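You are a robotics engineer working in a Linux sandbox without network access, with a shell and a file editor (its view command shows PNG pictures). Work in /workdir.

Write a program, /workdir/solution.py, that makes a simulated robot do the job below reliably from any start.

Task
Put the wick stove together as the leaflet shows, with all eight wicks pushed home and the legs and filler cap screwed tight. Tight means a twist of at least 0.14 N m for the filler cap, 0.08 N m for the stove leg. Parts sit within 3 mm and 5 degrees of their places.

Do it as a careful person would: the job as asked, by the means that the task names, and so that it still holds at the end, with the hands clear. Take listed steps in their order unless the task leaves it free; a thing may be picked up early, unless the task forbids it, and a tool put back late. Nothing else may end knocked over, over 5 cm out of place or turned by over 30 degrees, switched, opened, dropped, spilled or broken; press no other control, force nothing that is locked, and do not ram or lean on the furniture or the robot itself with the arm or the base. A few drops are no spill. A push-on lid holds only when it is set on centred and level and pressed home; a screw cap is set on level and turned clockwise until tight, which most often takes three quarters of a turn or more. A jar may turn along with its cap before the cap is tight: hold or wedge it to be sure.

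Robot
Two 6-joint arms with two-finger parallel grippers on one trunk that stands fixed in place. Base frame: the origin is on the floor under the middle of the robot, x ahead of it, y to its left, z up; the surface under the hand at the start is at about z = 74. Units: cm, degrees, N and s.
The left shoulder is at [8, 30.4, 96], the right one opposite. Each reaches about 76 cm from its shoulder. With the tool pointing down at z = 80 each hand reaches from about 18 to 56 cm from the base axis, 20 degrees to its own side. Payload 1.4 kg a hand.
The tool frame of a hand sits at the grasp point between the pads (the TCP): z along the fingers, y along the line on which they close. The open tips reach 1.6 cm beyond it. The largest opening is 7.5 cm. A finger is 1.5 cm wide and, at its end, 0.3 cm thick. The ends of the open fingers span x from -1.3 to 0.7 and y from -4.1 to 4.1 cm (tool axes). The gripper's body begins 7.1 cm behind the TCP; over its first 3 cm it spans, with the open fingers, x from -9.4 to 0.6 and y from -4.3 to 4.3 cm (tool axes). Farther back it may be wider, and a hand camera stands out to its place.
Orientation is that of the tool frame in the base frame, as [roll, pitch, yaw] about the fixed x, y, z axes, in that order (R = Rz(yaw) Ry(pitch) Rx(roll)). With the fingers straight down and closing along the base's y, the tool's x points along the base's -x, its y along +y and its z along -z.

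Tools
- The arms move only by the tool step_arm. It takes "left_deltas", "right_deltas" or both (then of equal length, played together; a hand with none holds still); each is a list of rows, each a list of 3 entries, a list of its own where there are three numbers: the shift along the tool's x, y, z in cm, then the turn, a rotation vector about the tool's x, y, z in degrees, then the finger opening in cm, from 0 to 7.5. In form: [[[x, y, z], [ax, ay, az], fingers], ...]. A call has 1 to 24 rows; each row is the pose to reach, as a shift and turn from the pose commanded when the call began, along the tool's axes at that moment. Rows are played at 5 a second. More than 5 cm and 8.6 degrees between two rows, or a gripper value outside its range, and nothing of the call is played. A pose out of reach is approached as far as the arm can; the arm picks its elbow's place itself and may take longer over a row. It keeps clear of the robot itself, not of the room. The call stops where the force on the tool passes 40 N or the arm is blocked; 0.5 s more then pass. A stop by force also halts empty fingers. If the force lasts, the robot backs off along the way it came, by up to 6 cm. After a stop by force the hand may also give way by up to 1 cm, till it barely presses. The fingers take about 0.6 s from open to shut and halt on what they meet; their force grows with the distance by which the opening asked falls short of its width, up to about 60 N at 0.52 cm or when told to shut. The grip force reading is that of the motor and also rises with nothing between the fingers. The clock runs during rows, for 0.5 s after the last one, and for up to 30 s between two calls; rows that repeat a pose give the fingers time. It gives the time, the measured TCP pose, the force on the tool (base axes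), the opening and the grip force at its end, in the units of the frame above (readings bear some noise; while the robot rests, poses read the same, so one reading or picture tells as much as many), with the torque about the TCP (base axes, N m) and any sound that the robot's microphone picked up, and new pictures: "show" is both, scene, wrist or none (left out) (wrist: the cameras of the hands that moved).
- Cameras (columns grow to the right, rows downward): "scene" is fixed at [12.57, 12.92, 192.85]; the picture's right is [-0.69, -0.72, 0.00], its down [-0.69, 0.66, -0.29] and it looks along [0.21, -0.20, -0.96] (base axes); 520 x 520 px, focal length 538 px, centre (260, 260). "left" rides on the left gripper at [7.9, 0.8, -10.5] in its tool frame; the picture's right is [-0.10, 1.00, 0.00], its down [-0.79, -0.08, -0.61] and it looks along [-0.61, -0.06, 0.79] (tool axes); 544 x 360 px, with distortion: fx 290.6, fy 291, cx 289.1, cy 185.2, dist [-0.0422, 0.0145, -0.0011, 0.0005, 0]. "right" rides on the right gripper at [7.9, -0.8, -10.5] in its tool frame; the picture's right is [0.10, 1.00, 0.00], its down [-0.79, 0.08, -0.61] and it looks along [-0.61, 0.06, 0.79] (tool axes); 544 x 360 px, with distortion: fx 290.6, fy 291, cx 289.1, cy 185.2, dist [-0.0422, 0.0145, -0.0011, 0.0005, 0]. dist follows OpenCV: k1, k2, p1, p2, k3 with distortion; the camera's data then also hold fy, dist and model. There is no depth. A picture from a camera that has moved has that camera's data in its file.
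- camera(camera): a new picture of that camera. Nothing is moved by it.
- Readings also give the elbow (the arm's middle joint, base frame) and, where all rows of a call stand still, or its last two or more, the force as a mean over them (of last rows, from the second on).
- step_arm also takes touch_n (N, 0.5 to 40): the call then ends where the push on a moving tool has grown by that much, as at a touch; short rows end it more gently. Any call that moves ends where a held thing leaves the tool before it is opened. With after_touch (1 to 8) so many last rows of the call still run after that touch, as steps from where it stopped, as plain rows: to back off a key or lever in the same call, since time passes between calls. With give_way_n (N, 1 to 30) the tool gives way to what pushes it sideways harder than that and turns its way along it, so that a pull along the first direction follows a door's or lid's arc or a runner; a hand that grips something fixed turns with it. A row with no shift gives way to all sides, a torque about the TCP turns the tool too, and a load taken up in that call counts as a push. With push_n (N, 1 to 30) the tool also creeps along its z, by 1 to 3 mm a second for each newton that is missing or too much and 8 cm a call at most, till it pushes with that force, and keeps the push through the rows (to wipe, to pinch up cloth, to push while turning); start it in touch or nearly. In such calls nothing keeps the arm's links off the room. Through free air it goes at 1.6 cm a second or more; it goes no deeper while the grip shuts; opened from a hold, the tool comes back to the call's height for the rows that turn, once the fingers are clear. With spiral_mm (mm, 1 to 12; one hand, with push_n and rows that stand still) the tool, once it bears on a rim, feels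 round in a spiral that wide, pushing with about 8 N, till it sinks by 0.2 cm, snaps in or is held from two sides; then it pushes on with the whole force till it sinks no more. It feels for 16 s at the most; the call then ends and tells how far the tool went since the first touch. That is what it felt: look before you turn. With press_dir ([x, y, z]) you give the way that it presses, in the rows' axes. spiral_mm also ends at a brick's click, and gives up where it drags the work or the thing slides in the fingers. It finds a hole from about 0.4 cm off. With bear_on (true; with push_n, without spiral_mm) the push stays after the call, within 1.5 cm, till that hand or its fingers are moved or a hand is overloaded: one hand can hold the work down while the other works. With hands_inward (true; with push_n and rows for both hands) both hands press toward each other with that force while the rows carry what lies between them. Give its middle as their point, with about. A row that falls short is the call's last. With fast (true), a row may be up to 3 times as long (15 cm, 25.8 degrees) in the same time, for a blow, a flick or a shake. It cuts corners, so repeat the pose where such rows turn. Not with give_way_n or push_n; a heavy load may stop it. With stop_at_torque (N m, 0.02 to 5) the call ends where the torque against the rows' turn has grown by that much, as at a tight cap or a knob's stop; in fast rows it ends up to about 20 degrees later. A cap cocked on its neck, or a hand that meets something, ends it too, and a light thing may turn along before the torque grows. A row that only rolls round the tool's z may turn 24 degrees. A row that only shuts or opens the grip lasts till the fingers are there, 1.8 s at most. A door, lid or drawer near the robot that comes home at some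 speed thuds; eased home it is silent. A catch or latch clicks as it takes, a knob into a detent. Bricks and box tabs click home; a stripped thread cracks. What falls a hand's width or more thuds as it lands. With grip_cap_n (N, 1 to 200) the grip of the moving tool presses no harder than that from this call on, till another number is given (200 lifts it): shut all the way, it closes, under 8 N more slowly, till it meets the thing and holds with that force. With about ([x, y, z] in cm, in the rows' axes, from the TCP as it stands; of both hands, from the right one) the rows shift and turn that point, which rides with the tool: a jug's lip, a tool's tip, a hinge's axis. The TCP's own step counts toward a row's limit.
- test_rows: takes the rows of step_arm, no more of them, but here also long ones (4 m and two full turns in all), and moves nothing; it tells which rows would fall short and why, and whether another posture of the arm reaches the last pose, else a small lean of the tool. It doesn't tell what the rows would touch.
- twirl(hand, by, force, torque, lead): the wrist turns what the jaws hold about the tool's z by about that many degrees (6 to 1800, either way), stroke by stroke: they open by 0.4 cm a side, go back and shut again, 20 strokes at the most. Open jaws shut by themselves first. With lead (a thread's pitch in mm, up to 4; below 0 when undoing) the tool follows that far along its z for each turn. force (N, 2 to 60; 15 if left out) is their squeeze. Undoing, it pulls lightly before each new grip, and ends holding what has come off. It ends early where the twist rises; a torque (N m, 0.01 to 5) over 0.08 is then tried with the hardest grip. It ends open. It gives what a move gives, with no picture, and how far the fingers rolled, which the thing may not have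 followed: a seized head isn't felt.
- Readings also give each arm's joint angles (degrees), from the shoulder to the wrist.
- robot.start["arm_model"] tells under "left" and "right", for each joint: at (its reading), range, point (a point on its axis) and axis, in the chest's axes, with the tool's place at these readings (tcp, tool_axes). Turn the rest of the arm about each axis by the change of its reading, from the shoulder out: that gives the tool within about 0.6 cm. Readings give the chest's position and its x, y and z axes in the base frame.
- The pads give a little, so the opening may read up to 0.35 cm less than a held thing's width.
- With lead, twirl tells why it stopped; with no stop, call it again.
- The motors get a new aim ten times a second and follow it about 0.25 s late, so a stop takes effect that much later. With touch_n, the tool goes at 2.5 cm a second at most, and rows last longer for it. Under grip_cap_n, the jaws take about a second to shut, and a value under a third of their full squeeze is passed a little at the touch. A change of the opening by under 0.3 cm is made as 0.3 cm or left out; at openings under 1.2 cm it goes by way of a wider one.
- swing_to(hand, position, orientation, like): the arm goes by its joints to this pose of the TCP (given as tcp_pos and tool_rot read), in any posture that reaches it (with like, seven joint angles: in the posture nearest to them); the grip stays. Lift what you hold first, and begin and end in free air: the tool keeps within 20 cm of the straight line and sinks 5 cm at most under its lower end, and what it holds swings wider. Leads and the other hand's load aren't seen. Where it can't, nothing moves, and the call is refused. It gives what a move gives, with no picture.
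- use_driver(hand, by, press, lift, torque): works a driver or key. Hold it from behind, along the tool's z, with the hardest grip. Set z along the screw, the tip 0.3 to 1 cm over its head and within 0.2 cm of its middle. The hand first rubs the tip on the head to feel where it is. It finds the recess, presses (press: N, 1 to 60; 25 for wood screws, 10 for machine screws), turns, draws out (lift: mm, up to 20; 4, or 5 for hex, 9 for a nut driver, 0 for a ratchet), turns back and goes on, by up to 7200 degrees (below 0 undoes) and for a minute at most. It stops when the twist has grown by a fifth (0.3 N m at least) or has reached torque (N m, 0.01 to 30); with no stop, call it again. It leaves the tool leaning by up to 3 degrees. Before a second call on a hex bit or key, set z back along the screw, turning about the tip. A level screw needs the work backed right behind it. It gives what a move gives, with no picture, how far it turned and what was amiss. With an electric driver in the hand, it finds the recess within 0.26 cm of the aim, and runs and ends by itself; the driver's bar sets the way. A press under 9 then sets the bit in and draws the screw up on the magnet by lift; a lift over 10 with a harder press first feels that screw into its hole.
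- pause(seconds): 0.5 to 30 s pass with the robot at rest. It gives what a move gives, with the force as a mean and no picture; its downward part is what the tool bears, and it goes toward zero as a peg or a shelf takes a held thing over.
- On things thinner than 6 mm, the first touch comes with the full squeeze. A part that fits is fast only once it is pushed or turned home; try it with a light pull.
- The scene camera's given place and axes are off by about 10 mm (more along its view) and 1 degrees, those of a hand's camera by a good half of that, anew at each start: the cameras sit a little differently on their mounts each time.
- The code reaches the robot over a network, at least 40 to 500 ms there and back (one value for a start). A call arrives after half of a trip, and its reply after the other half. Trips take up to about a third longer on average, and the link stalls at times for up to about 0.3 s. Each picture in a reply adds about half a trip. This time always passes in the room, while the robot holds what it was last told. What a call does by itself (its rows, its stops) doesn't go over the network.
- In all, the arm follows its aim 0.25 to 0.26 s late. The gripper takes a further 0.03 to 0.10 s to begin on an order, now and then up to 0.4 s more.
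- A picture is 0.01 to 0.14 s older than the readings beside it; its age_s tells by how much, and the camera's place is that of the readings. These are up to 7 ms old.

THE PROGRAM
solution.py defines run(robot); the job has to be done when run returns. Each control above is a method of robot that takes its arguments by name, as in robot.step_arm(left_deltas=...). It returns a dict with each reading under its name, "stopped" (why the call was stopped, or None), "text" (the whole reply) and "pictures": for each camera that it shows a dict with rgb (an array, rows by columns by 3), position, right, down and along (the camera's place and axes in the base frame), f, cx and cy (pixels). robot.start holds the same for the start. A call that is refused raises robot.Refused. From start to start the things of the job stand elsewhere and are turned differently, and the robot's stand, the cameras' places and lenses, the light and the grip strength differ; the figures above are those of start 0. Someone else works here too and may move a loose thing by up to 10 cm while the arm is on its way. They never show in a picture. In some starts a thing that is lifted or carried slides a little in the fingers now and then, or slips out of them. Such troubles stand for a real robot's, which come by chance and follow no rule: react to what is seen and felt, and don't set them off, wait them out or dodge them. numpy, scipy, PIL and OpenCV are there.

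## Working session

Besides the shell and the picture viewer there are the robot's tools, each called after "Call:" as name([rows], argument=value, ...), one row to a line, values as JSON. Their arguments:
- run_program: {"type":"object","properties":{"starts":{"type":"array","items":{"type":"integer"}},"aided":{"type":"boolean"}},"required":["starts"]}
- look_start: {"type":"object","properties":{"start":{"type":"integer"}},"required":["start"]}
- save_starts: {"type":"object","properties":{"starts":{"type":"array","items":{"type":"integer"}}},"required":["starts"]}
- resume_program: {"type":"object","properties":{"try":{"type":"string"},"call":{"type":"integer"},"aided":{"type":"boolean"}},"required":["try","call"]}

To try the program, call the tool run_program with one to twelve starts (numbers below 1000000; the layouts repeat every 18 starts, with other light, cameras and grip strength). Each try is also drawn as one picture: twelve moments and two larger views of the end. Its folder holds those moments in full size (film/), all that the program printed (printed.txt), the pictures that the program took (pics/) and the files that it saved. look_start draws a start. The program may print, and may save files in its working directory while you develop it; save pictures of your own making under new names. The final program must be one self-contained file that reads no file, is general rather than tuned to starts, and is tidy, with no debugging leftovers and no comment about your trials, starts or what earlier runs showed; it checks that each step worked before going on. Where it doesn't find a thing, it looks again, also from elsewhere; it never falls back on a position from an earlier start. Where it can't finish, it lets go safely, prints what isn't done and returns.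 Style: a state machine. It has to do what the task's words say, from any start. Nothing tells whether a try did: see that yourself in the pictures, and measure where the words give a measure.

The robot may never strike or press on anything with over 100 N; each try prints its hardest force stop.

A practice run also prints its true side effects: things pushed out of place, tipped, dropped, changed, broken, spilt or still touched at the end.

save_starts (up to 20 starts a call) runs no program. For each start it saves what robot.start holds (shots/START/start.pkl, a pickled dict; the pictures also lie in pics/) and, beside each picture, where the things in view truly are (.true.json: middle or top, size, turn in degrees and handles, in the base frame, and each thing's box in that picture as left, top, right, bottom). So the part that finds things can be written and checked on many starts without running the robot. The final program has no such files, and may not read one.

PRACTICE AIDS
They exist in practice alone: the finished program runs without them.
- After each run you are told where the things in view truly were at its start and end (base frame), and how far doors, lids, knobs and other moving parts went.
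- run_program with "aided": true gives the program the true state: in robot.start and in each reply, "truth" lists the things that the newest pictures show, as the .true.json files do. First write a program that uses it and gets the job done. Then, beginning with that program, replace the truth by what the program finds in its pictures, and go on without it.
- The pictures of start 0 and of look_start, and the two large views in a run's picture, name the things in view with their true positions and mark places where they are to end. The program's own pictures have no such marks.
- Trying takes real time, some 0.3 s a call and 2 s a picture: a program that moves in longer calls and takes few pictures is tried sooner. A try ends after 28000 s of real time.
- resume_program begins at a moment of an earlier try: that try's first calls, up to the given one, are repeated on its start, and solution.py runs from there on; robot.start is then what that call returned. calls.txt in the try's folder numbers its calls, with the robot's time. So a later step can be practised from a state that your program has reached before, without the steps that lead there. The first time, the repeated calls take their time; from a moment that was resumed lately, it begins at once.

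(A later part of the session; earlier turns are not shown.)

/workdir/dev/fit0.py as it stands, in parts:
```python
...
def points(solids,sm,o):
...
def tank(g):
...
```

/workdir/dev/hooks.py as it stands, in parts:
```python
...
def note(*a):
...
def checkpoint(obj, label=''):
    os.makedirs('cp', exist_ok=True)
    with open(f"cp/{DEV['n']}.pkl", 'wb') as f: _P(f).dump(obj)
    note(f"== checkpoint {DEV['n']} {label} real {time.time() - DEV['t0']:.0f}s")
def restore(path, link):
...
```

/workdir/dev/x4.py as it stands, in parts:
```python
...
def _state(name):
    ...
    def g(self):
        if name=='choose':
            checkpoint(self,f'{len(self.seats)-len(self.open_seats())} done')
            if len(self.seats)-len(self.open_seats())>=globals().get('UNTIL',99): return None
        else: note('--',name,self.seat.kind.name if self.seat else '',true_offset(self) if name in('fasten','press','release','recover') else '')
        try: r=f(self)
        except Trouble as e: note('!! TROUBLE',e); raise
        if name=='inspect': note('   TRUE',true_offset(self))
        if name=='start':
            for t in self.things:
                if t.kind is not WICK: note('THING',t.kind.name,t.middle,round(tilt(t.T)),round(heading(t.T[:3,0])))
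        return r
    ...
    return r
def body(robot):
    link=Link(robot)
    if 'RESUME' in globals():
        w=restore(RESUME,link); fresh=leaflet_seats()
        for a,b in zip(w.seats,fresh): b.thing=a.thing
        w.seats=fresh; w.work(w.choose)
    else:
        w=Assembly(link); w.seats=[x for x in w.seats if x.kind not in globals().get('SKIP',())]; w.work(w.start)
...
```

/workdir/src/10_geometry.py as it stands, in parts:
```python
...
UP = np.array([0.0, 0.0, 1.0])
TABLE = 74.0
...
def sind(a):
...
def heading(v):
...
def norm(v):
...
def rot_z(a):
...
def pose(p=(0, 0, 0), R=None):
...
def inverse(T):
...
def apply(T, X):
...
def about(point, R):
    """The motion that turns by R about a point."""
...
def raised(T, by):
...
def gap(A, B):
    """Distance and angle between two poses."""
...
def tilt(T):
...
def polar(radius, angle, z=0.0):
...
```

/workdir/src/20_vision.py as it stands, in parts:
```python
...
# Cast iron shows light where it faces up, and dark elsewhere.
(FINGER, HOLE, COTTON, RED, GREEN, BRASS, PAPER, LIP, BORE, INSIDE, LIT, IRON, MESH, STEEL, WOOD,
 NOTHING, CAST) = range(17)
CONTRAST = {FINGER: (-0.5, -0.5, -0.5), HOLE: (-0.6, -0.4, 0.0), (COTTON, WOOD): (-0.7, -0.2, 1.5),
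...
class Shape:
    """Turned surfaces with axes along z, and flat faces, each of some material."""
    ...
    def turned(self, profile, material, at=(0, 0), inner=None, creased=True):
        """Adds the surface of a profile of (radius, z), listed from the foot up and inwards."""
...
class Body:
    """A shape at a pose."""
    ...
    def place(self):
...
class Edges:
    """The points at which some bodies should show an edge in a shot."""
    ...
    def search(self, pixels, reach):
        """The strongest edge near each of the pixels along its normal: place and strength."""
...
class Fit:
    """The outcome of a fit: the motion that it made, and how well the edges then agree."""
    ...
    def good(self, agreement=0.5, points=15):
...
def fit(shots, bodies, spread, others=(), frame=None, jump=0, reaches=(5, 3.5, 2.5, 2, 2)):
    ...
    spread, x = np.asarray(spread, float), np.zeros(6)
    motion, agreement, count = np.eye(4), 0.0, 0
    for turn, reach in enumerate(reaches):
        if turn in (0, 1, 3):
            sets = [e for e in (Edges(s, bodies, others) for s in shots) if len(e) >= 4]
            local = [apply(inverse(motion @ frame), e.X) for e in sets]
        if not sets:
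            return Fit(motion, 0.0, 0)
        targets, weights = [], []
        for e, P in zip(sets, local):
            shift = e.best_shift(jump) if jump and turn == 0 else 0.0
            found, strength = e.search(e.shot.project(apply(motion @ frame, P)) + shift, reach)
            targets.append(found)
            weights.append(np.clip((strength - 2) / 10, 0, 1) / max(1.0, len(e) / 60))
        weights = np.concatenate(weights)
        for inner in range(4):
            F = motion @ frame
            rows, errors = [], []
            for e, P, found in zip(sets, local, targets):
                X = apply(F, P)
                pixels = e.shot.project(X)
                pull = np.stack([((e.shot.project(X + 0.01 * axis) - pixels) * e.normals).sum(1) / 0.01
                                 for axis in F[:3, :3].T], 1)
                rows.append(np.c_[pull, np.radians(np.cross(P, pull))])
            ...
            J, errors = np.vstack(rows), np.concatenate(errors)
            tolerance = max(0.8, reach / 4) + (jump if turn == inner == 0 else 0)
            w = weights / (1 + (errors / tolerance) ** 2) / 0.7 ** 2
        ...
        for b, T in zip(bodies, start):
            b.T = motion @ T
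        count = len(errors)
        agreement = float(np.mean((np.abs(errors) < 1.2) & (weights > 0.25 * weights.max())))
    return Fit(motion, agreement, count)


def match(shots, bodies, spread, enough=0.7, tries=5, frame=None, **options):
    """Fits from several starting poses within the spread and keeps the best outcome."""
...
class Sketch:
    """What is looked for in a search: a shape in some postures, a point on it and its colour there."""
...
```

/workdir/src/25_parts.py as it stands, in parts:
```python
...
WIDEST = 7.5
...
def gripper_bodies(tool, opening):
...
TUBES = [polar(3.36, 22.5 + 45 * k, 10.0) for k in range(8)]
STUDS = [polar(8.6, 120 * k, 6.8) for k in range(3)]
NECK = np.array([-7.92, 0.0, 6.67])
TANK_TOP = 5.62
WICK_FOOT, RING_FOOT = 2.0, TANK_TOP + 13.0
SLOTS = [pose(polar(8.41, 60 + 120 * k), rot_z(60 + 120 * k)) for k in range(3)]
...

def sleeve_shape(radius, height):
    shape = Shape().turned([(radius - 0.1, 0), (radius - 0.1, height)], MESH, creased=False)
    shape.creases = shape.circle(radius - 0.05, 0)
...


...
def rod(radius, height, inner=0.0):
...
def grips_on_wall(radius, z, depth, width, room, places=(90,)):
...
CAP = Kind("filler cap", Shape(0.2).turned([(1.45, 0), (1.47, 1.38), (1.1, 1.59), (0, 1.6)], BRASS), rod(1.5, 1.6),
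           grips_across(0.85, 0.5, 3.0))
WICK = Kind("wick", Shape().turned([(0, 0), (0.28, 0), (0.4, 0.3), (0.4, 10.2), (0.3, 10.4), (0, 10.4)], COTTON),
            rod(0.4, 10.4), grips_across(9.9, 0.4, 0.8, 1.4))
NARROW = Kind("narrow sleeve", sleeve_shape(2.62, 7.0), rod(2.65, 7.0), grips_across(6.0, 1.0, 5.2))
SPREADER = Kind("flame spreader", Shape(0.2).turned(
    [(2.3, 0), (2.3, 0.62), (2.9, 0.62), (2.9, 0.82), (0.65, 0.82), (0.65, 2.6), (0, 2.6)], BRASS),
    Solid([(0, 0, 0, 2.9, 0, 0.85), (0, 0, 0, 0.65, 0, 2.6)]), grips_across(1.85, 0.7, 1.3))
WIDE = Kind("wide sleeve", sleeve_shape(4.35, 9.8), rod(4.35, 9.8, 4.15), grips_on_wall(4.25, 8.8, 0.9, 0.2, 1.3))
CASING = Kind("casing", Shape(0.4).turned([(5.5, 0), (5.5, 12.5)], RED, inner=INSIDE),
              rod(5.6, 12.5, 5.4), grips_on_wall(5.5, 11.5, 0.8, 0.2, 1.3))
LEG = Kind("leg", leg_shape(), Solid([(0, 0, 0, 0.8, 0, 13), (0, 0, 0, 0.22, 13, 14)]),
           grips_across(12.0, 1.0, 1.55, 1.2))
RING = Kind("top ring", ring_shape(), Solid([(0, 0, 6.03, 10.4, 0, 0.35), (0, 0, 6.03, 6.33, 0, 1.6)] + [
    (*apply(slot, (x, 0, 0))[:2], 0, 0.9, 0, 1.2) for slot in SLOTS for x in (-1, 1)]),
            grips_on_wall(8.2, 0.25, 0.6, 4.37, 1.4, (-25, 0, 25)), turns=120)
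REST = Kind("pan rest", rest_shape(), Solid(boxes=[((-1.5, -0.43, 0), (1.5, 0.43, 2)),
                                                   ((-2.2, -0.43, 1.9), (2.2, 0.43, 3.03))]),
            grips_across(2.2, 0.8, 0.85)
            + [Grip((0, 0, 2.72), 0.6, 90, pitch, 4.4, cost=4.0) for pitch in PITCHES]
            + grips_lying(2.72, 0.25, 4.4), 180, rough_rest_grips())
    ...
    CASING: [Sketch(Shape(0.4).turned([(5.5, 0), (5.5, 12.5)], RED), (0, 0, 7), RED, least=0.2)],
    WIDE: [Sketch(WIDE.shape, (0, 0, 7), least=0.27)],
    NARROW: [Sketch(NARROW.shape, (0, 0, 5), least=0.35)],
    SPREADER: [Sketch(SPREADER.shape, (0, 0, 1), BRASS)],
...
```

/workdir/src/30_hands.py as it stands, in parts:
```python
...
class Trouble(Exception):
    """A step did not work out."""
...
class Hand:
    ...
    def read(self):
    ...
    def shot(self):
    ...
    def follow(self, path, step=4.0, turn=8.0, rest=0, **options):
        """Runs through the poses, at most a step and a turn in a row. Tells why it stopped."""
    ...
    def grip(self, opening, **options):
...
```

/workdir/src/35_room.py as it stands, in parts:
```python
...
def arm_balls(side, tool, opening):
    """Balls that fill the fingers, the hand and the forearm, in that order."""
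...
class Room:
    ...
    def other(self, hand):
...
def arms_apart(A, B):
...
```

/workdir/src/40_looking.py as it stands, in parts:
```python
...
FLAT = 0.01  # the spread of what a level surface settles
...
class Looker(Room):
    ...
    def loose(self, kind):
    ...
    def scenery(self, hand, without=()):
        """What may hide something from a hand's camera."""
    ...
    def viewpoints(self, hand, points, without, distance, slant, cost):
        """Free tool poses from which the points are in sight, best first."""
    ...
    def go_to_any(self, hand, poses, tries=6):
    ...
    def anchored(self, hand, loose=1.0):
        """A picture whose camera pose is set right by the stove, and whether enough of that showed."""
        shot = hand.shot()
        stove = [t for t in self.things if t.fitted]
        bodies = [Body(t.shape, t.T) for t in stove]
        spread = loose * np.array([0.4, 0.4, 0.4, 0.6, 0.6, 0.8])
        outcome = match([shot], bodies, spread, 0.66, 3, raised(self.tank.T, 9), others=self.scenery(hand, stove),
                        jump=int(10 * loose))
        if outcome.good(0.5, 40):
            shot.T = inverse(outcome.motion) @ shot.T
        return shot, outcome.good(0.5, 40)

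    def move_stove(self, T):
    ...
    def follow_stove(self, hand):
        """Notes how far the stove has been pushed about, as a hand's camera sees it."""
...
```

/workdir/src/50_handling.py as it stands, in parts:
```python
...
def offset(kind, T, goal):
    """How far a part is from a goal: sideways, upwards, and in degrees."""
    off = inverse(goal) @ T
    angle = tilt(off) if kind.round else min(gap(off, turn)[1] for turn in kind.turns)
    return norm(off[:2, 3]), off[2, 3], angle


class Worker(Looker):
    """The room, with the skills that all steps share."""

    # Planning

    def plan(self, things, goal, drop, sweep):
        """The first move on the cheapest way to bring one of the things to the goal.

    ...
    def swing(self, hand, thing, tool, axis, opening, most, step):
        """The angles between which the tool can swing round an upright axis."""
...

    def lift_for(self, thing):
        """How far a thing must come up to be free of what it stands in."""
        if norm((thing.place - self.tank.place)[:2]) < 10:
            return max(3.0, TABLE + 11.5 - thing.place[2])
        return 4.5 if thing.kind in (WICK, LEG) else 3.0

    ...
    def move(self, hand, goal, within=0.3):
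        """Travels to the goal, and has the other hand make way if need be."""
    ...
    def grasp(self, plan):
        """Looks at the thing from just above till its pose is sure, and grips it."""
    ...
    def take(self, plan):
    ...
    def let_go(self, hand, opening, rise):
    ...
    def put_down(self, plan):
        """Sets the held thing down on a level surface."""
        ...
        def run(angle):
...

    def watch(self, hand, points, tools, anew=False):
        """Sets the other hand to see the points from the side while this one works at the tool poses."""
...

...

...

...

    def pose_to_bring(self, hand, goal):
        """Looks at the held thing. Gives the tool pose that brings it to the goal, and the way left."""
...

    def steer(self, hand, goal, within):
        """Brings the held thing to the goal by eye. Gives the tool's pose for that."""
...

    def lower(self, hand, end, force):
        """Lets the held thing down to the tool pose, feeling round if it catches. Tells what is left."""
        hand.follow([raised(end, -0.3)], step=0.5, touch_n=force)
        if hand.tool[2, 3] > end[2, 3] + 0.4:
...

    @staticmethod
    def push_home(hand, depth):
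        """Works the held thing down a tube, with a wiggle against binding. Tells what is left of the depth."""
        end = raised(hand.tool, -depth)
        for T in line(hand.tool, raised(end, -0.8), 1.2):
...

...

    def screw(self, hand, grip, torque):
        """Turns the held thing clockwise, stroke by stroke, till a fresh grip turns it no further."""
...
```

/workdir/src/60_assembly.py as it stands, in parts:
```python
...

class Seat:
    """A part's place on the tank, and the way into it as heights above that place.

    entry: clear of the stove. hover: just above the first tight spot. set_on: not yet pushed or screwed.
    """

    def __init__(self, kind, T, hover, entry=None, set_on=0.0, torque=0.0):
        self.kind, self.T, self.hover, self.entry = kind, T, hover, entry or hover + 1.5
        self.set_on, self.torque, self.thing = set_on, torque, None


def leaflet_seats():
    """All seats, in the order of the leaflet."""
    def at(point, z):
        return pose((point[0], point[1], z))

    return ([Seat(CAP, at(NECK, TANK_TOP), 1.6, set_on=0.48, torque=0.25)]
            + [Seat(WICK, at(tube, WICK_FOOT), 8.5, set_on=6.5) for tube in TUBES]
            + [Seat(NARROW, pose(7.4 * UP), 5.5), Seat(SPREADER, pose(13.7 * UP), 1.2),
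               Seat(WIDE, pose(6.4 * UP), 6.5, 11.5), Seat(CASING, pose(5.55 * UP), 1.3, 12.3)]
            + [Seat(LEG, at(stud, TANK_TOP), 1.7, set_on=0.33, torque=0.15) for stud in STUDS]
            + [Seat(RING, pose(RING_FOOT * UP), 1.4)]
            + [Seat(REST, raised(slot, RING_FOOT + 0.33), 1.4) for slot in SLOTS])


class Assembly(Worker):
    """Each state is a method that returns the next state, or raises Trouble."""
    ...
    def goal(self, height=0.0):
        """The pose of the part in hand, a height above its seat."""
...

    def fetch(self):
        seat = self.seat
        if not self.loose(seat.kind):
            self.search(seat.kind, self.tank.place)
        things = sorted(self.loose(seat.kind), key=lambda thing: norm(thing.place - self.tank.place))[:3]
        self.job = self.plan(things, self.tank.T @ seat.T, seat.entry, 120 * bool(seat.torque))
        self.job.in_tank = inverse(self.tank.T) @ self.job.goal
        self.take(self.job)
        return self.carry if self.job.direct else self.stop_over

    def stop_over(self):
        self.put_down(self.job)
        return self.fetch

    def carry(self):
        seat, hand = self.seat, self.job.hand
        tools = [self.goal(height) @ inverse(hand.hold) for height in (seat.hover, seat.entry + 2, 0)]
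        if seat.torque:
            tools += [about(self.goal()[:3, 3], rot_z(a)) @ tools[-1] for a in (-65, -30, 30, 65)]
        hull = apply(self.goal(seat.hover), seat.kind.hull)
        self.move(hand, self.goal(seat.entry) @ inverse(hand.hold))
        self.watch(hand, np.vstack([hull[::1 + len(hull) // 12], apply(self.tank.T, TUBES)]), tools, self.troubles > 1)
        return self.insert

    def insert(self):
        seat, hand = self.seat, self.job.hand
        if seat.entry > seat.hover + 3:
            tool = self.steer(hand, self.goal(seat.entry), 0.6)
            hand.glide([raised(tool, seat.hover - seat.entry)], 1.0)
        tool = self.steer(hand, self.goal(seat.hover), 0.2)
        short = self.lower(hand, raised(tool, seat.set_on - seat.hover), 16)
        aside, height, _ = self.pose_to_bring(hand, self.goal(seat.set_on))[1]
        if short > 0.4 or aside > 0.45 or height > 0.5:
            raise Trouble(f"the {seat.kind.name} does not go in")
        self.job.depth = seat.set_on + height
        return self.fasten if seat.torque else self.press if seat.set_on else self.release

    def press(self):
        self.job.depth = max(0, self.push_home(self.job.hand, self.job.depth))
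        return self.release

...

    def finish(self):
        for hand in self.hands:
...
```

View /tmp/a.png

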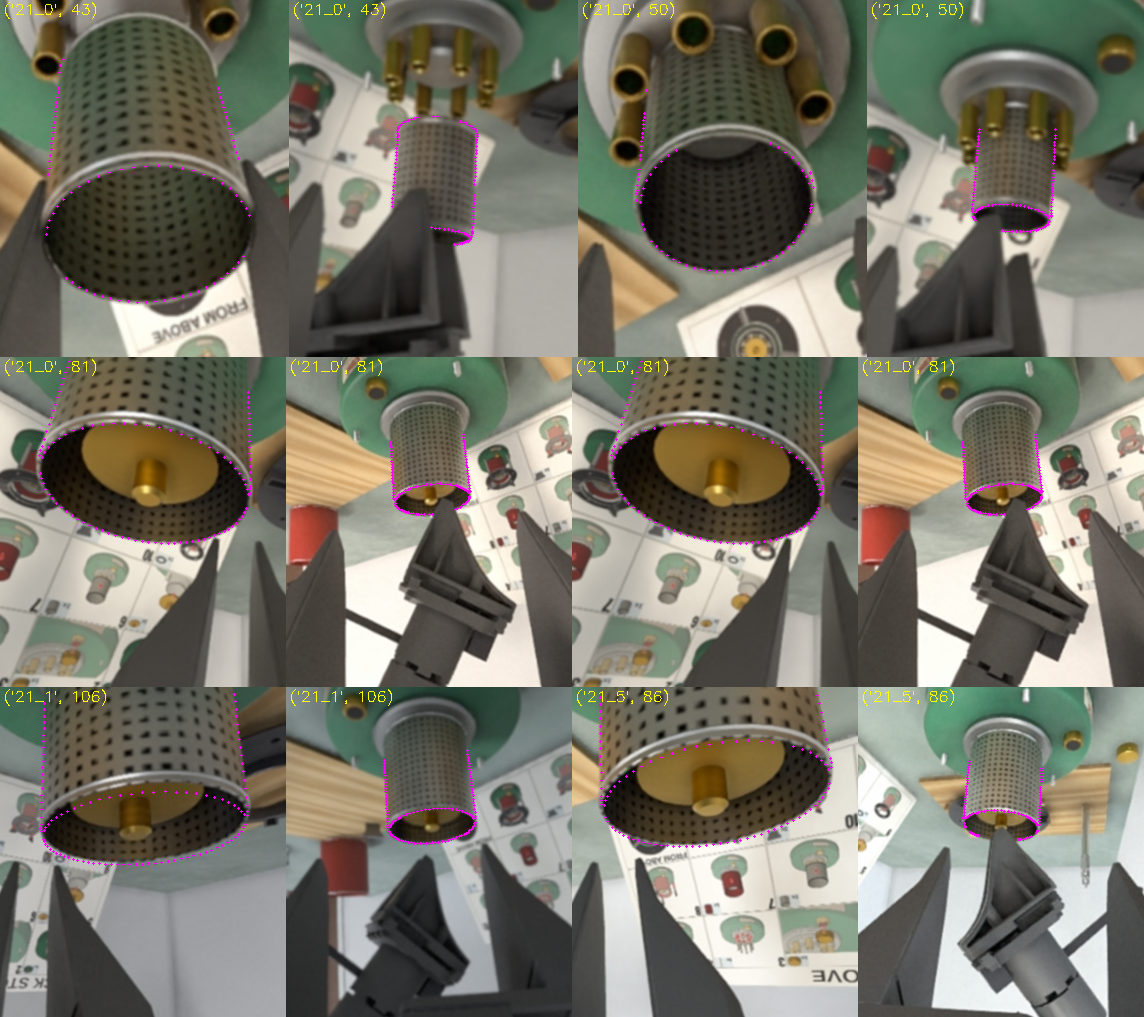

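```bash
cd /workdir && rm -f /tmp/a.png; python3 dev/fits.py 21_0 2 1.1 544x360 107 113; grep -hE "fit[0-9]+ tank" runs/021_start*/log.txt | awk '{print substr($4,3)}' | sort -n | awk '{a[NR]=$1} END{print NR, a[int(NR*.02)+1], a[int(NR*.05)], a[int(NR*.1)], a[int(NR*.25)], a[int(NR*.5)]}'
```

```text
478 0.00 0.09 0.54 0.74 0.82
```

View /tmp/a.png

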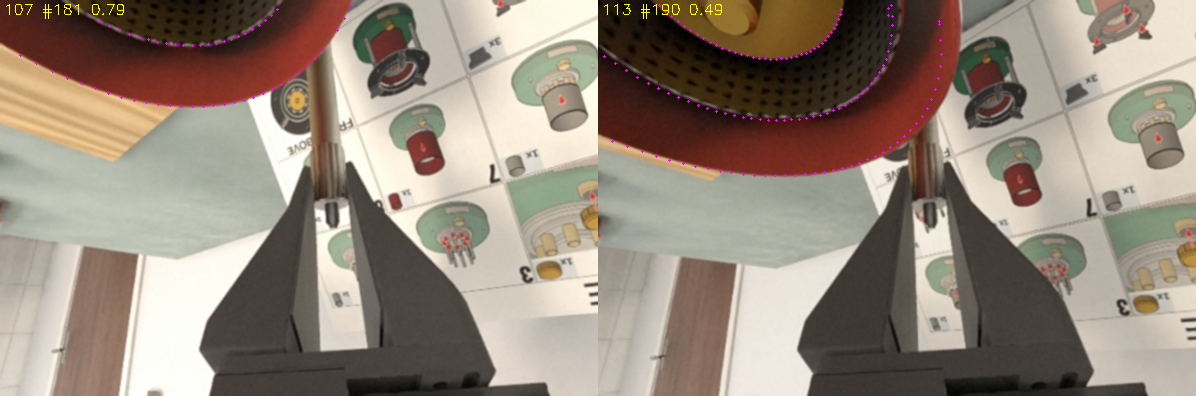

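```bash
cd /workdir && python3 - <<'EOF'
def sub(p,a,b,n=1):
    s=open(p).read(); assert s.count(a)>=1,(p,a[:60]); open(p,'w').write(s.replace(a,b) if n==0 else s.replace(a,b,n))
V='src/20_vision.py'
sub(V,'''(FINGER, HOLE, COTTON, RED, GREEN, BRASS, PAPER, LIP, BORE, INSIDE, LIT, IRON, MESH, STEEL, WOOD,
 NOTHING, CAST) = range(17)''','''(FINGER, HOLE, COTTON, RED, GREEN, BRASS, PAPER, LIP, BORE, INSIDE, LIT, IRON, MESH, SHEET, STEEL, WOOD,
 NOTHING, CAST) = range(18)''')
sub(V,'''        count = len(errors)
        agreement = float(np.mean((np.abs(errors) < 1.2) & (weights > 0.25 * weights.max())))
''','''        count, share = len(errors), np.concatenate([np.full(len(e), min(1.0, 40 / len(e))) for e in sets])
        agreement = float(np.average((np.abs(errors) < 1.2) & (clear > 0.25 * clear.max()), weights=share))
''')
sub(V,'''        targets, weights = [], []
''','''        targets, clear = [], []
''')
sub(V,'''            weights.append(np.clip((strength - 2) / 10, 0, 1) / max(1.0, len(e) / 60))
        weights = np.concatenate(weights)
''','''            clear.append(np.clip((strength - 2) / 10, 0, 1))
        clear = np.concatenate(clear)
        weights = clear * np.concatenate([np.full(len(e), min(1.0, 60 / len(e))) for e in sets])
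''')
P='src/25_parts.py'
sub(P,'''def sleeve_shape(radius, height):
    shape =''','''def sleeve_shape(foot, wall, mouth, height):
    return Shape().turned([(foot, 0.1), (wall, 0.45), (wall, height - 0.35), (mouth, height)], SHEET, inner=INSIDE)


def distant_sleeve_shape(radius, height):
    shape =''')
sub(P,'sleeve_shape(2.62, 7.0), rod(2.65, 7.0)','sleeve_shape(2.6, 2.56, 2.45, 6.95), rod(2.65, 7.0)')
sub(P,'sleeve_shape(4.35, 9.8), rod(4.35, 9.8, 4.15), grips_on_wall(4.25, 8.8, 0.9, 0.2, 1.3))','sleeve_shape(4.37, 4.29, 4.2, 9.72), rod(4.35, 9.8, 4.15),\n            grips_on_wall(4.25, 8.8, 0.9, 0.2, 1.3))')
sub(P,'Shape(0.4).turned([(5.5, 0), (5.5, 12.5)], RED, inner=INSIDE)','Shape(0.4).turned([(5.54, 0.4), (5.54, 12.5)], RED, inner=INSIDE)')
sub(P,'Sketch(WIDE.shape, (0, 0, 7)','Sketch(distant_sleeve_shape(4.35, 9.8), (0, 0, 7)')
sub(P,'Sketch(NARROW.shape, (0, 0, 5)','Sketch(distant_sleeve_shape(2.62, 7.0), (0, 0, 5)')

L='src/40_looking.py'
sub(L,'''        shot = hand.shot()
        stove = [t for t in self.things if t.fitted]
        bodies = [Body(t.shape, t.T) for t in stove]
        spread = loose * np.array([0.4, 0.4, 0.4, 0.6, 0.6, 0.8])
        outcome = match([shot], bodies, spread, 0.66, 3, raised(self.tank.T, 9), others=self.scenery(hand, stove),
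                        jump=int(10 * loose))
        if outcome.good(0.5, 40):
            shot.T = inverse(outcome.motion) @ shot.T
        return shot, outcome.good(0.5, 40)
''','''        shot, stove = hand.shot(), [t for t in self.things if t.fitted]
        marks = [t for t in stove if t.kind is RING] or [self.tank] + [t for t in stove if t.kind is CASING]
        if len(Edges(shot, marks[:1], self.scenery(hand, marks[:1]))) < 30:
            return shot, False
        spread = loose * np.array([0.4, 0.4, 0.4, 0.6, 0.6, 0.8])
        outcome = match([shot], [Body(t.shape, t.T) for t in marks], spread, 0.66, 3, pose(marks[0].middle + 3 * UP),
                        others=self.scenery(hand, marks), jump=int(10 * loose))
        if outcome.good(0.5):
            shot.T = inverse(outcome.motion) @ shot.T
        return shot, outcome.good(0.5)
''')

H='src/50_handling.py'
s=open(H).read()
a=s.index('    def watch('); b=s.index('    def pose_to_bring(')
s=s[:a]+'''    def watch(self, hand, eye=None):
        """Sets the other hand to see the work from the side: across the line of sight from this hand, or from an eye."""
        watcher, (points, tools), anew = self.other(hand), self.work_site, eye is not None
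        middle, distance = points.mean(0), 20 + 0.7 * np.ptp(points, axis=0).max()
        balls = np.stack([arm_balls(hand.side, T, hand.opening + 2) for T in tools])
        eye = eye if anew else apply(tools[0], hand.mount[:3, 3])

        def cost(T):
            room = arms_apart(balls, arm_balls(watcher.side, T, WIDEST))
            crossing = abs(sind(heading(middle - apply(T, watcher.mount[:3, 3])) - heading(middle - eye)))
            stale = 3.0 * (anew and gap(T, watcher.tool)[0] < 8)
            return 6 * (1 - crossing) + max(0, 7 - room) + stale if room > 4 else np.inf

        watcher.asked = WIDEST
        views = self.viewpoints(watcher, points, [hand.load], distance, 50, cost)
        best = list(itertools.islice(views, 1))
        if anew or not best or np.dot(gap(best[0], watcher.tool), (1, 0.15)) > 9 or cost(watcher.tool) > cost(best[0]) + 1:
            self.go_to_any(watcher, itertools.chain(best, views))

    def two_views(self, hand):
        """Shots of the work from two sides that are set right by the stove; the first may be the hand's own."""
        watcher = self.other(hand)
        shots = [shot for shot, anchored in map(self.anchored, (hand, watcher)) if anchored]
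        for _ in range(2):
            if len(shots) < 2:
                self.watch(hand, shots[0].eye if shots else apply(watcher.tool, watcher.mount[:3, 3]))
                shots += [shot for shot, anchored in [self.anchored(watcher, 1.5)] if anchored]
        if not shots:
            raise Trouble("the stove is not where it was")
        return shots

    def sight(self, thing, hand):
        """Where the cameras see a thing in or under a hand, in relation to the stove; None if they do not."""
        shots = self.two_views(hand)
        own = shots[0].taken[0] is hand
        tool = shots[0].T @ inverse(hand.mount) if own else hand.tool
        others = [t for t in self.things if t.shape and t is not thing] + gripper_bodies(tool, hand.opening)
        lean = 1.5 if hand.load else 0.5
        spread = np.array([0.25, 0.25, 0.25, lean, lean, FLAT if thing.kind.round else 1.5])
        best, seen = Fit(np.eye(4), 0.0, 0), None
        for scale in (1, 3.5):
            body = Body(thing.shape, tool @ hand.hold if hand.load else thing.T)
            pivot = pose(tool[:3, 3] if hand.load else thing.middle)
            outcome = match(shots, [body], scale * spread, 0.7, 3, pivot, others=others, jump=int(8 * scale))
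            if outcome.good(max(0.45, best.agreement + 0.05)):
                best, seen = outcome, body.T
            if best.good(0.62):
                break
        if seen is not None and own and hand.load:
            hand.hold = inverse(tool) @ seen
            thing.T = hand.tool @ hand.hold
        return seen

'''+s[b:]
a=s.index('    def screw(')
s=s[:a]+'''    def screw(self, hand, thing, grip, torque):
        """Turns the held thing clockwise, stroke by stroke, till a fresh grip turns it no further."""
        start, axis = raised(thing.T @ grip.T, -0.15), thing.place
        low, high = self.swing(hand, thing, start, axis, grip.opening, 65, 5)
        hand.load, stopped = None, None

        def arc(a, b, tool=start):
            return [about(axis, rot_z(x)) @ tool for x in np.linspace(a, b, 16)[1:]]

        hand.follow(arc(0, low, raised(hand.tool, -0.3)), stop_at_torque=2 * torque)
        angle = heading((hand.tool @ inverse(start))[:3, 0])
        total = -angle
        while total < 2200:
            hand.grip(grip.opening)
            back, testing = min(high, max(angle, low + 40)) if stopped else high, bool(stopped)
            hand.follow(arc(angle, back), turn=24, fast=True)
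            hand.grip(0)
            quick = total + back - low < 900 and not testing
            stopped = hand.follow(arc(back, low), turn=18 if quick else 4 if testing else 8, fast=quick,
                                  stop_at_torque=torque * (2 if testing else 1))
            if abs(hand.opening - grip.width) > 0.45 or stopped and "torque" not in stopped:
                raise Trouble(f"the fingers lost the {thing.kind.name}")
            angle = heading((hand.tool @ inverse(start))[:3, 0])
            total += back - angle
            if stopped and testing and back - angle < 12:
                return total
        raise Trouble(f"the {thing.kind.name} does not come tight")
'''
s=s.replace('''        if norm((thing.place - self.tank.place)[:2]) < 10:
            return max(3.0, TABLE + 11.5 - thing.place[2])
''','''        if self.on_stove(thing):
            return max(3.0, 1.0 + max(t.place[2] + t.kind.height for t in self.things if t.fitted) - thing.place[2])
''')
s=s.replace('''    def lift_for(self''','''    def on_stove(self, thing):
        return norm((thing.place - self.tank.place)[:2]) < 10

    def lift_for(self''')
s=s.replace('''    """The room, with the skills that all steps share."""
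''','''    """The room, with the skills that all steps share."""

    work_site = None  # points that the watching hand must see, and tool poses that it must leave free
''')
s=s.replace('''    """How far a part is from a goal: sideways, upwards, and in degrees."""
    off = inverse(goal) @ T
    angle = tilt(off) if kind.round else min(gap(off, turn)[1] for turn in kind.turns)
    return norm(off[:2, 3]), off[2, 3], angle''','''    """How far a part's foot is from a goal: sideways, upwards, and in degrees."""
    off = inverse(goal) @ T
    angle = tilt(off) if kind.round else min(gap(off, turn)[1] for turn in kind.turns)
    return norm(off[:2, 3]), off[2, 3], angle''')
open(H,'w').write(s)

A='src/60_assembly.py'
s=open(A).read()
a=s.index('class Seat:'); b=s.index('class Assembly')
s=s[:a]+'''class Seat:
    """A part's place on the tank, and the way into it as heights above that place.

    stages: just above each tight spot, where the part is lined up. set_on: not yet pushed or screwed.
    """

    def __init__(self, kind, T, stages, set_on=0.0, torque=0.0):
        self.kind, self.T, self.stages, self.set_on, self.torque = kind, T, stages, set_on, torque
        self.entry, self.thing = stages[0] + 1.2, None


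def leaflet_seats():
    """All seats, in the order of the leaflet."""
    def at(point, z):
        return pose((point[0], point[1], z))

    return ([Seat(CAP, at(NECK, TANK_TOP), [1.6], 0.48, 0.25)]
            + [Seat(WICK, at(tube, WICK_FOOT), [8.5], 6.5) for tube in TUBES]
            + [Seat(NARROW, pose(7.5 * UP), [5.5, 3.0]), Seat(SPREADER, pose(13.85 * UP), [1.2]),
               Seat(WIDE, pose(6.45 * UP), [10.6, 4.1]), Seat(CASING, pose(5.55 * UP), [11.4, 1.4])]
            + [Seat(LEG, at(stud, TANK_TOP), [1.7], 0.33, 0.15) for stud in STUDS]
            + [Seat(RING, pose(RING_FOOT * UP), [1.5])]
            + [Seat(REST, raised(slot, RING_FOOT + 0.33), [1.4]) for slot in SLOTS])


'''+s[b:]
a=s.index('    def fetch('); b=s.index('    def finish(')
s=s[:a]+'''    def fetch(self):
        seat = self.seat
        if not self.loose(seat.kind):
            self.search(seat.kind, self.tank.place)
        things = sorted(self.loose(seat.kind), key=lambda thing: norm(thing.place - self.tank.place))
        things = things[:1 if self.on_stove(things[0]) else 3]
        self.job = self.plan(things, self.tank.T @ seat.T, seat.entry, 120 * bool(seat.torque))
        self.job.in_tank, self.job.depth = inverse(self.tank.T) @ self.job.goal, None
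        self.take(self.job)
        return self.carry if self.job.direct else self.stop_over

    def stop_over(self):
        self.put_down(self.job)
        return self.fetch

    def carry(self):
        seat, hand = self.seat, self.job.hand
        tools = [self.goal(height) @ inverse(hand.hold) for height in (seat.stages[-1], seat.entry + 1, 0)]
        if seat.torque:
            tools += [about(self.goal()[:3, 3], rot_z(a)) @ tools[-1] for a in (-65, -30, 30, 65)]
        hull = apply(self.goal(seat.stages[-1]), seat.kind.hull)
        marks = apply(self.tank.T, [polar(r, a, z) for a in range(0, 360, 60) for r, z in [(7, max(7, seat.T[2, 3]))]])
        self.work_site = np.vstack([hull[::1 + len(hull) // 12], marks]), tools
        self.move(hand, self.goal(seat.entry) @ inverse(hand.hold))
        self.watch(hand)
        return self.insert

    def insert(self):
        """Lines the part up above each tight spot, lets it down, and sees that it has gone in."""
        seat, job, hand = self.seat, self.job, self.job.hand
        for height, lower in zip(seat.stages, [*seat.stages[1:], seat.set_on]):
            tool = raised(self.steer(hand, self.goal(height), 0.2), lower - height)
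            if self.lower(hand, tool, 0.3 * (lower == seat.set_on)) > 0.4:
                raise Trouble(f"the {seat.kind.name} does not go in")
        tool, (aside, height, _) = self.pose_to_bring(hand, self.goal(seat.set_on))
        if aside > 0.5 or height > 0.5:
            raise Trouble(f"the {seat.kind.name} has missed its seat")
        job.thing.T, job.depth = tool @ hand.hold, seat.set_on + height
        return self.fasten if seat.torque else self.press if seat.set_on else self.release

    def press(self):
        self.job.depth = max(0, self.push_home(self.job.hand, self.job.depth))
        return self.release

    def fasten(self):
        self.screw(self.job.hand, self.job.thing, self.job.grip, self.seat.torque)
        self.job.depth = 0
        return self.release

    def release(self):
        job = self.job
        self.let_go(job.hand, job.grip.opening, job.thing.kind.height - job.grip.T[2, 3] + 3.2)
        job.thing.T = self.goal()
        return self.inspect

    def inspect(self):
        """Makes sure that the part sits where it belongs."""
        seat, job, thing = self.seat, self.job, self.job.thing
        self.follow_stove(self.other(job.hand))
        thing.T = self.goal(job.depth)
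        seen = self.sight(thing, job.hand)
        if seen is None:
            thing.lost = True
            raise Trouble(f"the {seat.kind.name} is not on its seat")
        aside, height, angle = offset(seat.kind, seen, self.goal())
        if aside > 0.45 or height > 0.3 or angle > 4.5:
            thing.T, job.depth = seen, height if seat.set_on and aside < 0.8 else None
            raise Trouble(f"the {seat.kind.name} does not sit right")
        thing.T, thing.fitted, seat.thing = self.goal(), True, thing
        return self.choose

    def regrip(self):
        """Takes hold again of a part that is on its seat but not yet home."""
        job = self.job
        job.start = self.goal(job.depth)
        self.grasp(job)
        return self.fasten if self.seat.torque else self.press

    def recover(self):
        """Gets the hands free of what went wrong, finds what was lost, and takes the step up again."""
        job = self.job
        if self.seat is None:
            return self.choose if self.tank and self.boards else self.start
        if job and job.hand.load and not job.direct:
            return self.stop_over
        if job and job.hand.load:
            job.hand.follow([raised(job.hand.tool, max(0, self.goal(self.seat.entry)[2, 3] - job.thing.place[2]))], 1.0)
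        elif job:
            self.let_go(job.hand, job.grip.opening, 4.0)
        if job and norm((job.hand.tool[:3, 3] - self.tank.place)[:2]) < 15:
            self.follow_stove(self.other(job.hand))
        if job and job.hand.load:
            return self.carry
        if job and job.depth is not None and self.seat.set_on and not job.thing.lost:
            return self.regrip
        self.job = None
        for thing in [t for t in self.things if t.lost]:
            self.things.remove(thing)
            self.search(thing.kind, thing.place)
        return self.fetch

'''+s[b:]
open(A,'w').write(s)
sub(H,'''    def lower(self, hand, end, force):
        """Lets the held thing down to the tool pose, feeling round if it catches. Tells what is left."""
        hand.follow([raised(end, -0.3)], step=0.5, touch_n=force)''','''    @staticmethod
    def lower(hand, end, beyond):
        """Lets the held thing down to the tool pose, feeling round if it catches. Tells what is left."""
        hand.follow([raised(end, -beyond)], step=0.5, rest=1, touch_n=16)''')
sub('dev/x4.py','def body(robot):','''_screw=Worker.screw
def _s(self,*a):
    r=_screw(self,*a); note('   SCREWED',round(r)); return r
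Worker.screw=_s
def body(robot):''')
EOF
cat > dev/sum.sh <<'EOF'
#!/bin/bash
# sum.sh run(3 digits) [starts] : one line per seat
r=$1; shift; S="$@"; [ -z "$S" ] && S=$(ls -d /workdir/runs/${r}_start* | sed 's/.*start//' | sort -n)
for s in $S; do echo "=== $s"; python3 - /workdir/runs/${r}_start$s/log.txt "${ONLY:-}" <<'PY'
import sys,re
out=[];t='0';t0=0
for l in open(sys.argv[1]):
    l=re.sub(r'\s+',' ',l.replace('array','').strip()); m=re.match(r'#\d+ t(\d+)',l)
    if m:
        t=int(m[1])
        if 'spiral' in l: out.append('spiral')
    elif l.startswith('PLAN'): m=re.match(r'PLAN (.*?) \[(.*?)\] (\d+)s (.)\S+ (\S+) (\S+) (\S+)(.*)',l); out.append(f"{m[1].split()[0]}({','.join('%.0f'%float(x) for x in m[2].split()[:2])}) {m[4]}{m[5]}"+(' via '+m[8] if m[8].strip() else ''))
    elif l.startswith('INSPECT'): out.append('I'+l[8:].replace('[ ','['))
    elif l.startswith('SCREWED'): out.append(l[8:]+'d')
    elif l.startswith('TRUE (('): out.append('T'+re.sub(r'[()\[\] ]','',l[4:]))
    elif l.startswith('!! TROUBLE'): out.append('!'+l[11:].replace('the ','')+'@'+str(t))
    elif l.startswith(('Traceback','real')) or 'Error' in l: out.append(l[:80])
    elif l.startswith('== check'):
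        s=' '.join(out)
        if not sys.argv[2] or '!' in s or 'spiral' in s or 'via' in s: print(f"#{l.split()[2]} {t-t0}s",s[:700])
        out=[];t0=t
print('end t',t,' '.join(out)[:900])
PY
done
EOF
chmod +x dev/sum.sh; python3 dev/build.py x4.py 'SKIP=[CAP,WICK,NARROW,SPREADER,WIDE]'
```

```text
2258 lines
```

Call:
run_program(starts=[0,1,5,6], aided=true)

```text
start 0: the program ran to its end; ended at 1910 s after 1113 calls; force stops 0; side effects: none; picture: runs/022_start0/film.png
truly, at the start (base frame, cm): stove tank middle [42.3, 2.2, 79.0], turned -92.0 degrees; cotton wick middle [25.5, -13.7, 80.2], turned -90.0 degrees; cotton wick middle [25.5, -17.2, 80.2], turned -90.0 degrees; cotton wick middle [25.5, -20.7, 80.2], turned -90.0 degrees; cotton wick middle [25.5, -24.2, 80.2], turned -90.0 degrees; cotton wick middle [25.5, -27.7, 80.2], turned -90.0 degrees; cotton wick middle [25.5, -31.2, 80.2], turned -90.0 degrees; cotton wick middle [25.5, -34.7, 80.2], turned -90.0 degrees; cotton wick middle [25.5, -38.2, 80.2], turned -90.0 degrees; narrow pierced sleeve middle [23.5, -0.7, 77.5], turned 111.0 degrees; flame spreader middle [34.5, -24.0, 76.3], turned -90.0 degrees; wide pierced sleeve middle [46.6, -20.2, 79.9], turned -171.0 degrees; burner casing middle [53.5, -41.6, 80.9], turned -56.0 degrees; top ring middle [43.0, 27.7, 77.0], turned -93.0 degrees; pan rest middle [21.0, -20.2, 75.5], turned -42.0 degrees; pan rest middle [21.3, -38.6, 75.5], turned -71.0 degrees
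truly, at the end (base frame, cm): stove tank middle [42.3, 1.8, 79.0], turned -96.0 degrees; cotton wick middle [25.5, -13.8, 80.2], turned -90.0 degrees; cotton wick middle [25.5, -17.3, 80.2], turned -90.0 degrees; cotton wick middle [25.5, -20.8, 80.2], turned -90.0 degrees; cotton wick middle [25.5, -24.3, 80.2], turned -90.0 degrees; narrow pierced sleeve middle [23.5, -0.7, 77.5], turned 111.0 degrees; flame spreader middle [34.5, -24.0, 76.3], turned -90.0 degrees; wide pierced sleeve middle [46.6, -20.2, 79.9], turned -172.0 degrees; burner casing middle [42.3, 1.8, 85.7], turned -11.0 degrees; top ring middle [42.4, 1.9, 93.1], turned 24.0 degrees; pan rest middle [21.0, -20.2, 75.5], turned -42.0 degrees; pan rest middle [47.3, 8.7, 94.1], turned 54.0 degrees; filler cap middle [22.1, 47.0, 74.8], turned 154.0 degrees; stove leg middle [50.9, 0.9, 86.5], turned 66.0 degrees; stove leg middle [38.8, 9.7, 86.5], turned -18.0 degrees; stove leg middle [37.3, -5.1, 86.5], turned 31.0 degrees
the leg does not go in
the leg does not come tight
the leg does not come tight
the top ring has missed its seat
no hand can bring the pan rest to its place
no hand can bring the pan rest to its place
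no hand can bring the pan rest to its place
no hand can bring the pan rest to its place
no hand can bring the pan rest to its place
no hand can bring the pan rest to its place
no hand can bring the pan rest to its place

start 1: the program ran to its end; ended at 452 s after 316 calls; force stops 0; side effects: stove leg b is still touched; picture: runs/022_start1/film.png
truly, at the start (base frame, cm): stove tank middle [47.5, 8.9, 79.0], turned -85.0 degrees; cotton wick middle [35.5, -8.7, 80.2], turned -90.0 degrees; cotton wick middle [35.5, -12.2, 80.2], turned -90.0 degrees; cotton wick middle [35.5, -15.7, 80.2], turned -90.0 degrees; cotton wick middle [35.5, -19.2, 80.2], turned -90.0 degrees; cotton wick middle [35.5, -22.7, 80.2], turned -90.0 degrees; cotton wick middle [35.5, -26.2, 80.2], turned -90.0 degrees; cotton wick middle [35.5, -29.7, 80.2], turned -90.0 degrees; cotton wick middle [35.5, -33.2, 80.2], turned -90.0 degrees; narrow pierced sleeve middle [44.5, -10.0, 78.5], turned -90.0 degrees; flame spreader middle [44.5, -19.0, 76.3], turned -90.0 degrees; wide pierced sleeve middle [55.4, -11.3, 79.9], turned 148.0 degrees; burner casing middle [62.9, -35.1, 80.9], turned -132.0 degrees; top ring middle [54.5, 35.5, 77.0], turned -90.0 degrees; pan rest middle [62.4, -0.6, 75.5], turned 69.0 degrees; pan rest middle [61.7, -21.4, 76.5], turned 19.0 degrees
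truly, at the end (base frame, cm): stove tank middle [47.5, 8.9, 79.0], turned -85.0 degrees; cotton wick middle [35.5, -8.7, 80.2], turned -90.0 degrees; cotton wick middle [35.5, -12.2, 80.2], turned -90.0 degrees; cotton wick middle [35.5, -15.7, 80.2], turned -90.0 degrees; cotton wick middle [35.5, -19.2, 80.2], turned -90.0 degrees; cotton wick middle [35.5, -22.7, 80.2], turned -90.0 degrees; cotton wick middle [35.5, -26.2, 80.2], turned -90.0 degrees; cotton wick middle [35.5, -29.7, 80.2], turned -90.0 degrees; cotton wick middle [35.5, -33.2, 80.2], turned -90.0 degrees; narrow pierced sleeve middle [44.5, -10.0, 78.5], turned -90.0 degrees; flame spreader middle [44.5, -19.0, 76.3], turned -90.0 degrees; wide pierced sleeve middle [55.4, -11.3, 79.9], turned 148.0 degrees; burner casing middle [47.4, 8.9, 85.7], turned -72.0 degrees; top ring middle [54.5, 35.5, 77.0], turned -90.0 degrees; pan rest middle [62.4, -0.6, 75.5], turned 69.0 degrees; pan rest middle [61.7, -21.4, 76.5], turned 19.0 degrees
the leg is not seen in the fingers
the leg has missed its seat
the leg has missed its seat
the leg has missed its seat
the leg has missed its seat
the leg has missed its seat
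the leg has missed its seat

start 5: the program ran to its end; ended at 412 s after 224 calls; force stops 0; side effects: stove leg c is still touched; picture: runs/022_start5/film.png
truly, at the start (base frame, cm): stove tank middle [40.9, 19.4, 79.0], turned -87.0 degrees; cotton wick middle [30.5, 1.3, 80.2], turned -90.0 degrees; cotton wick middle [30.5, -2.2, 80.2], turned -90.0 degrees; cotton wick middle [30.5, -5.7, 80.2], turned -90.0 degrees; cotton wick middle [30.5, -9.2, 80.2], turned -90.0 degrees; cotton wick middle [30.5, -12.7, 80.2], turned -90.0 degrees; cotton wick middle [30.5, -16.2, 80.2], turned -90.0 degrees; cotton wick middle [30.5, -19.7, 80.2], turned -90.0 degrees; cotton wick middle [30.5, -23.2, 80.2], turned -90.0 degrees; narrow pierced sleeve middle [37.1, 3.4, 78.5], turned -72.0 degrees; flame spreader middle [39.5, -9.0, 76.3], turned -90.0 degrees; wide pierced sleeve middle [50.7, -6.8, 79.9], turned -8.0 degrees; burner casing middle [57.5, -23.1, 81.1], turned 178.0 degrees; top ring middle [49.5, 45.5, 77.0], turned -90.0 degrees; pan rest middle [26.1, -7.7, 75.5], turned -30.0 degrees; pan rest middle [60.4, -10.5, 76.5], turned -29.0 degrees
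truly, at the end (base frame, cm): stove tank middle [40.9, 19.4, 79.0], turned -86.0 degrees; cotton wick middle [30.5, 1.3, 80.2], turned -90.0 degrees; cotton wick middle [30.5, -2.2, 80.2], turned -90.0 degrees; cotton wick middle [30.5, -5.7, 80.2], turned -90.0 degrees; cotton wick middle [30.5, -9.2, 80.2], turned -90.0 degrees; cotton wick middle [30.5, -12.7, 80.2], turned -90.0 degrees; cotton wick middle [30.5, -16.2, 80.2], turned -90.0 degrees; cotton wick middle [30.5, -19.7, 80.2], turned -90.0 degrees; cotton wick middle [30.5, -23.2, 80.2], turned -90.0 degrees; narrow pierced sleeve middle [37.1, 3.4, 78.5], turned -72.0 degrees; flame spreader middle [39.5, -9.0, 76.3], turned -90.0 degrees; wide pierced sleeve middle [50.7, -6.8, 79.9], turned -8.0 degrees; burner casing middle [40.5, 18.0, 86.3], turned -127.0 degrees; top ring middle [49.5, 45.5, 77.0], turned -90.0 degrees; pan rest middle [26.1, -7.7, 75.5], turned -30.0 degrees; pan rest middle [60.4, -10.5, 76.5], turned -29.0 degrees
the leg does not go in
the leg is not seen in the fingers
the leg is not seen in the fingers
the leg is not seen in the fingers
the left arm was held up
the left hand has no free way
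the left hand has no free way

start 6: the program ran to its end; ended at 385 s after 202 calls; force stops 0; side effects: stove leg b is still touched; picture: runs/022_start6/film.png
truly, at the start (base frame, cm): stove tank middle [45.9, 8.7, 79.0], turned -82.0 degrees; cotton wick middle [35.5, -8.7, 80.2], turned -90.0 degrees; cotton wick middle [35.5, -12.2, 80.2], turned -90.0 degrees; cotton wick middle [35.5, -15.7, 80.2], turned -90.0 degrees; cotton wick middle [35.5, -19.2, 80.2], turned -90.0 degrees; cotton wick middle [35.5, -22.7, 80.2], turned -90.0 degrees; cotton wick middle [35.5, -26.2, 80.2], turned -90.0 degrees; cotton wick middle [35.5, -29.7, 80.2], turned -90.0 degrees; cotton wick middle [35.5, -33.2, 80.2], turned -90.0 degrees; narrow pierced sleeve middle [53.5, -7.5, 78.5], turned -177.0 degrees; flame spreader middle [44.5, -19.0, 76.3], turned -90.0 degrees; wide pierced sleeve middle [55.7, -18.1, 79.9], turned 9.0 degrees; burner casing middle [62.3, -35.2, 81.0], turned 36.0 degrees; top ring middle [53.0, 35.6, 77.0], turned -90.0 degrees; pan rest middle [49.3, -37.8, 75.5], turned 67.0 degrees; pan rest middle [31.7, -32.3, 75.5], turned -114.0 degrees
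truly, at the end (base frame, cm): stove tank middle [45.9, 8.7, 79.0], turned -82.0 degrees; cotton wick middle [35.5, -8.8, 80.2], turned -90.0 degrees; cotton wick middle [35.5, -12.3, 80.2], turned -90.0 degrees; cotton wick middle [35.5, -15.8, 80.2], turned -90.0 degrees; cotton wick middle [35.5, -19.3, 80.2], turned -90.0 degrees; cotton wick middle [35.5, -22.8, 80.2], turned -90.0 degrees; cotton wick middle [35.5, -26.3, 80.2], turned -90.0 degrees; cotton wick middle [35.5, -29.8, 80.2], turned -90.0 degrees; cotton wick middle [35.5, -33.3, 80.2], turned -90.0 degrees; narrow pierced sleeve middle [53.5, -7.5, 78.5], turned -177.0 degrees; flame spreader middle [44.5, -19.0, 76.3], turned -90.0 degrees; wide pierced sleeve middle [55.7, -18.1, 79.9], turned 9.0 degrees; burner casing middle [45.8, 8.7, 85.7], turned 100.0 degrees; top ring middle [53.0, 35.6, 77.0], turned -90.0 degrees; pan rest middle [31.7, -32.3, 75.5], turned -114.0 degrees; pan rest middle [30.1, -10.3, 75.5], turned -124.0 degrees
the leg does not go in
the leg is not seen in the fingers
the leg is not seen in the fingers
the leg is not seen in the fingers
the leg is not seen in the fingers
the leg is not seen in the fingers
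the leg is not seen in the fingers
```

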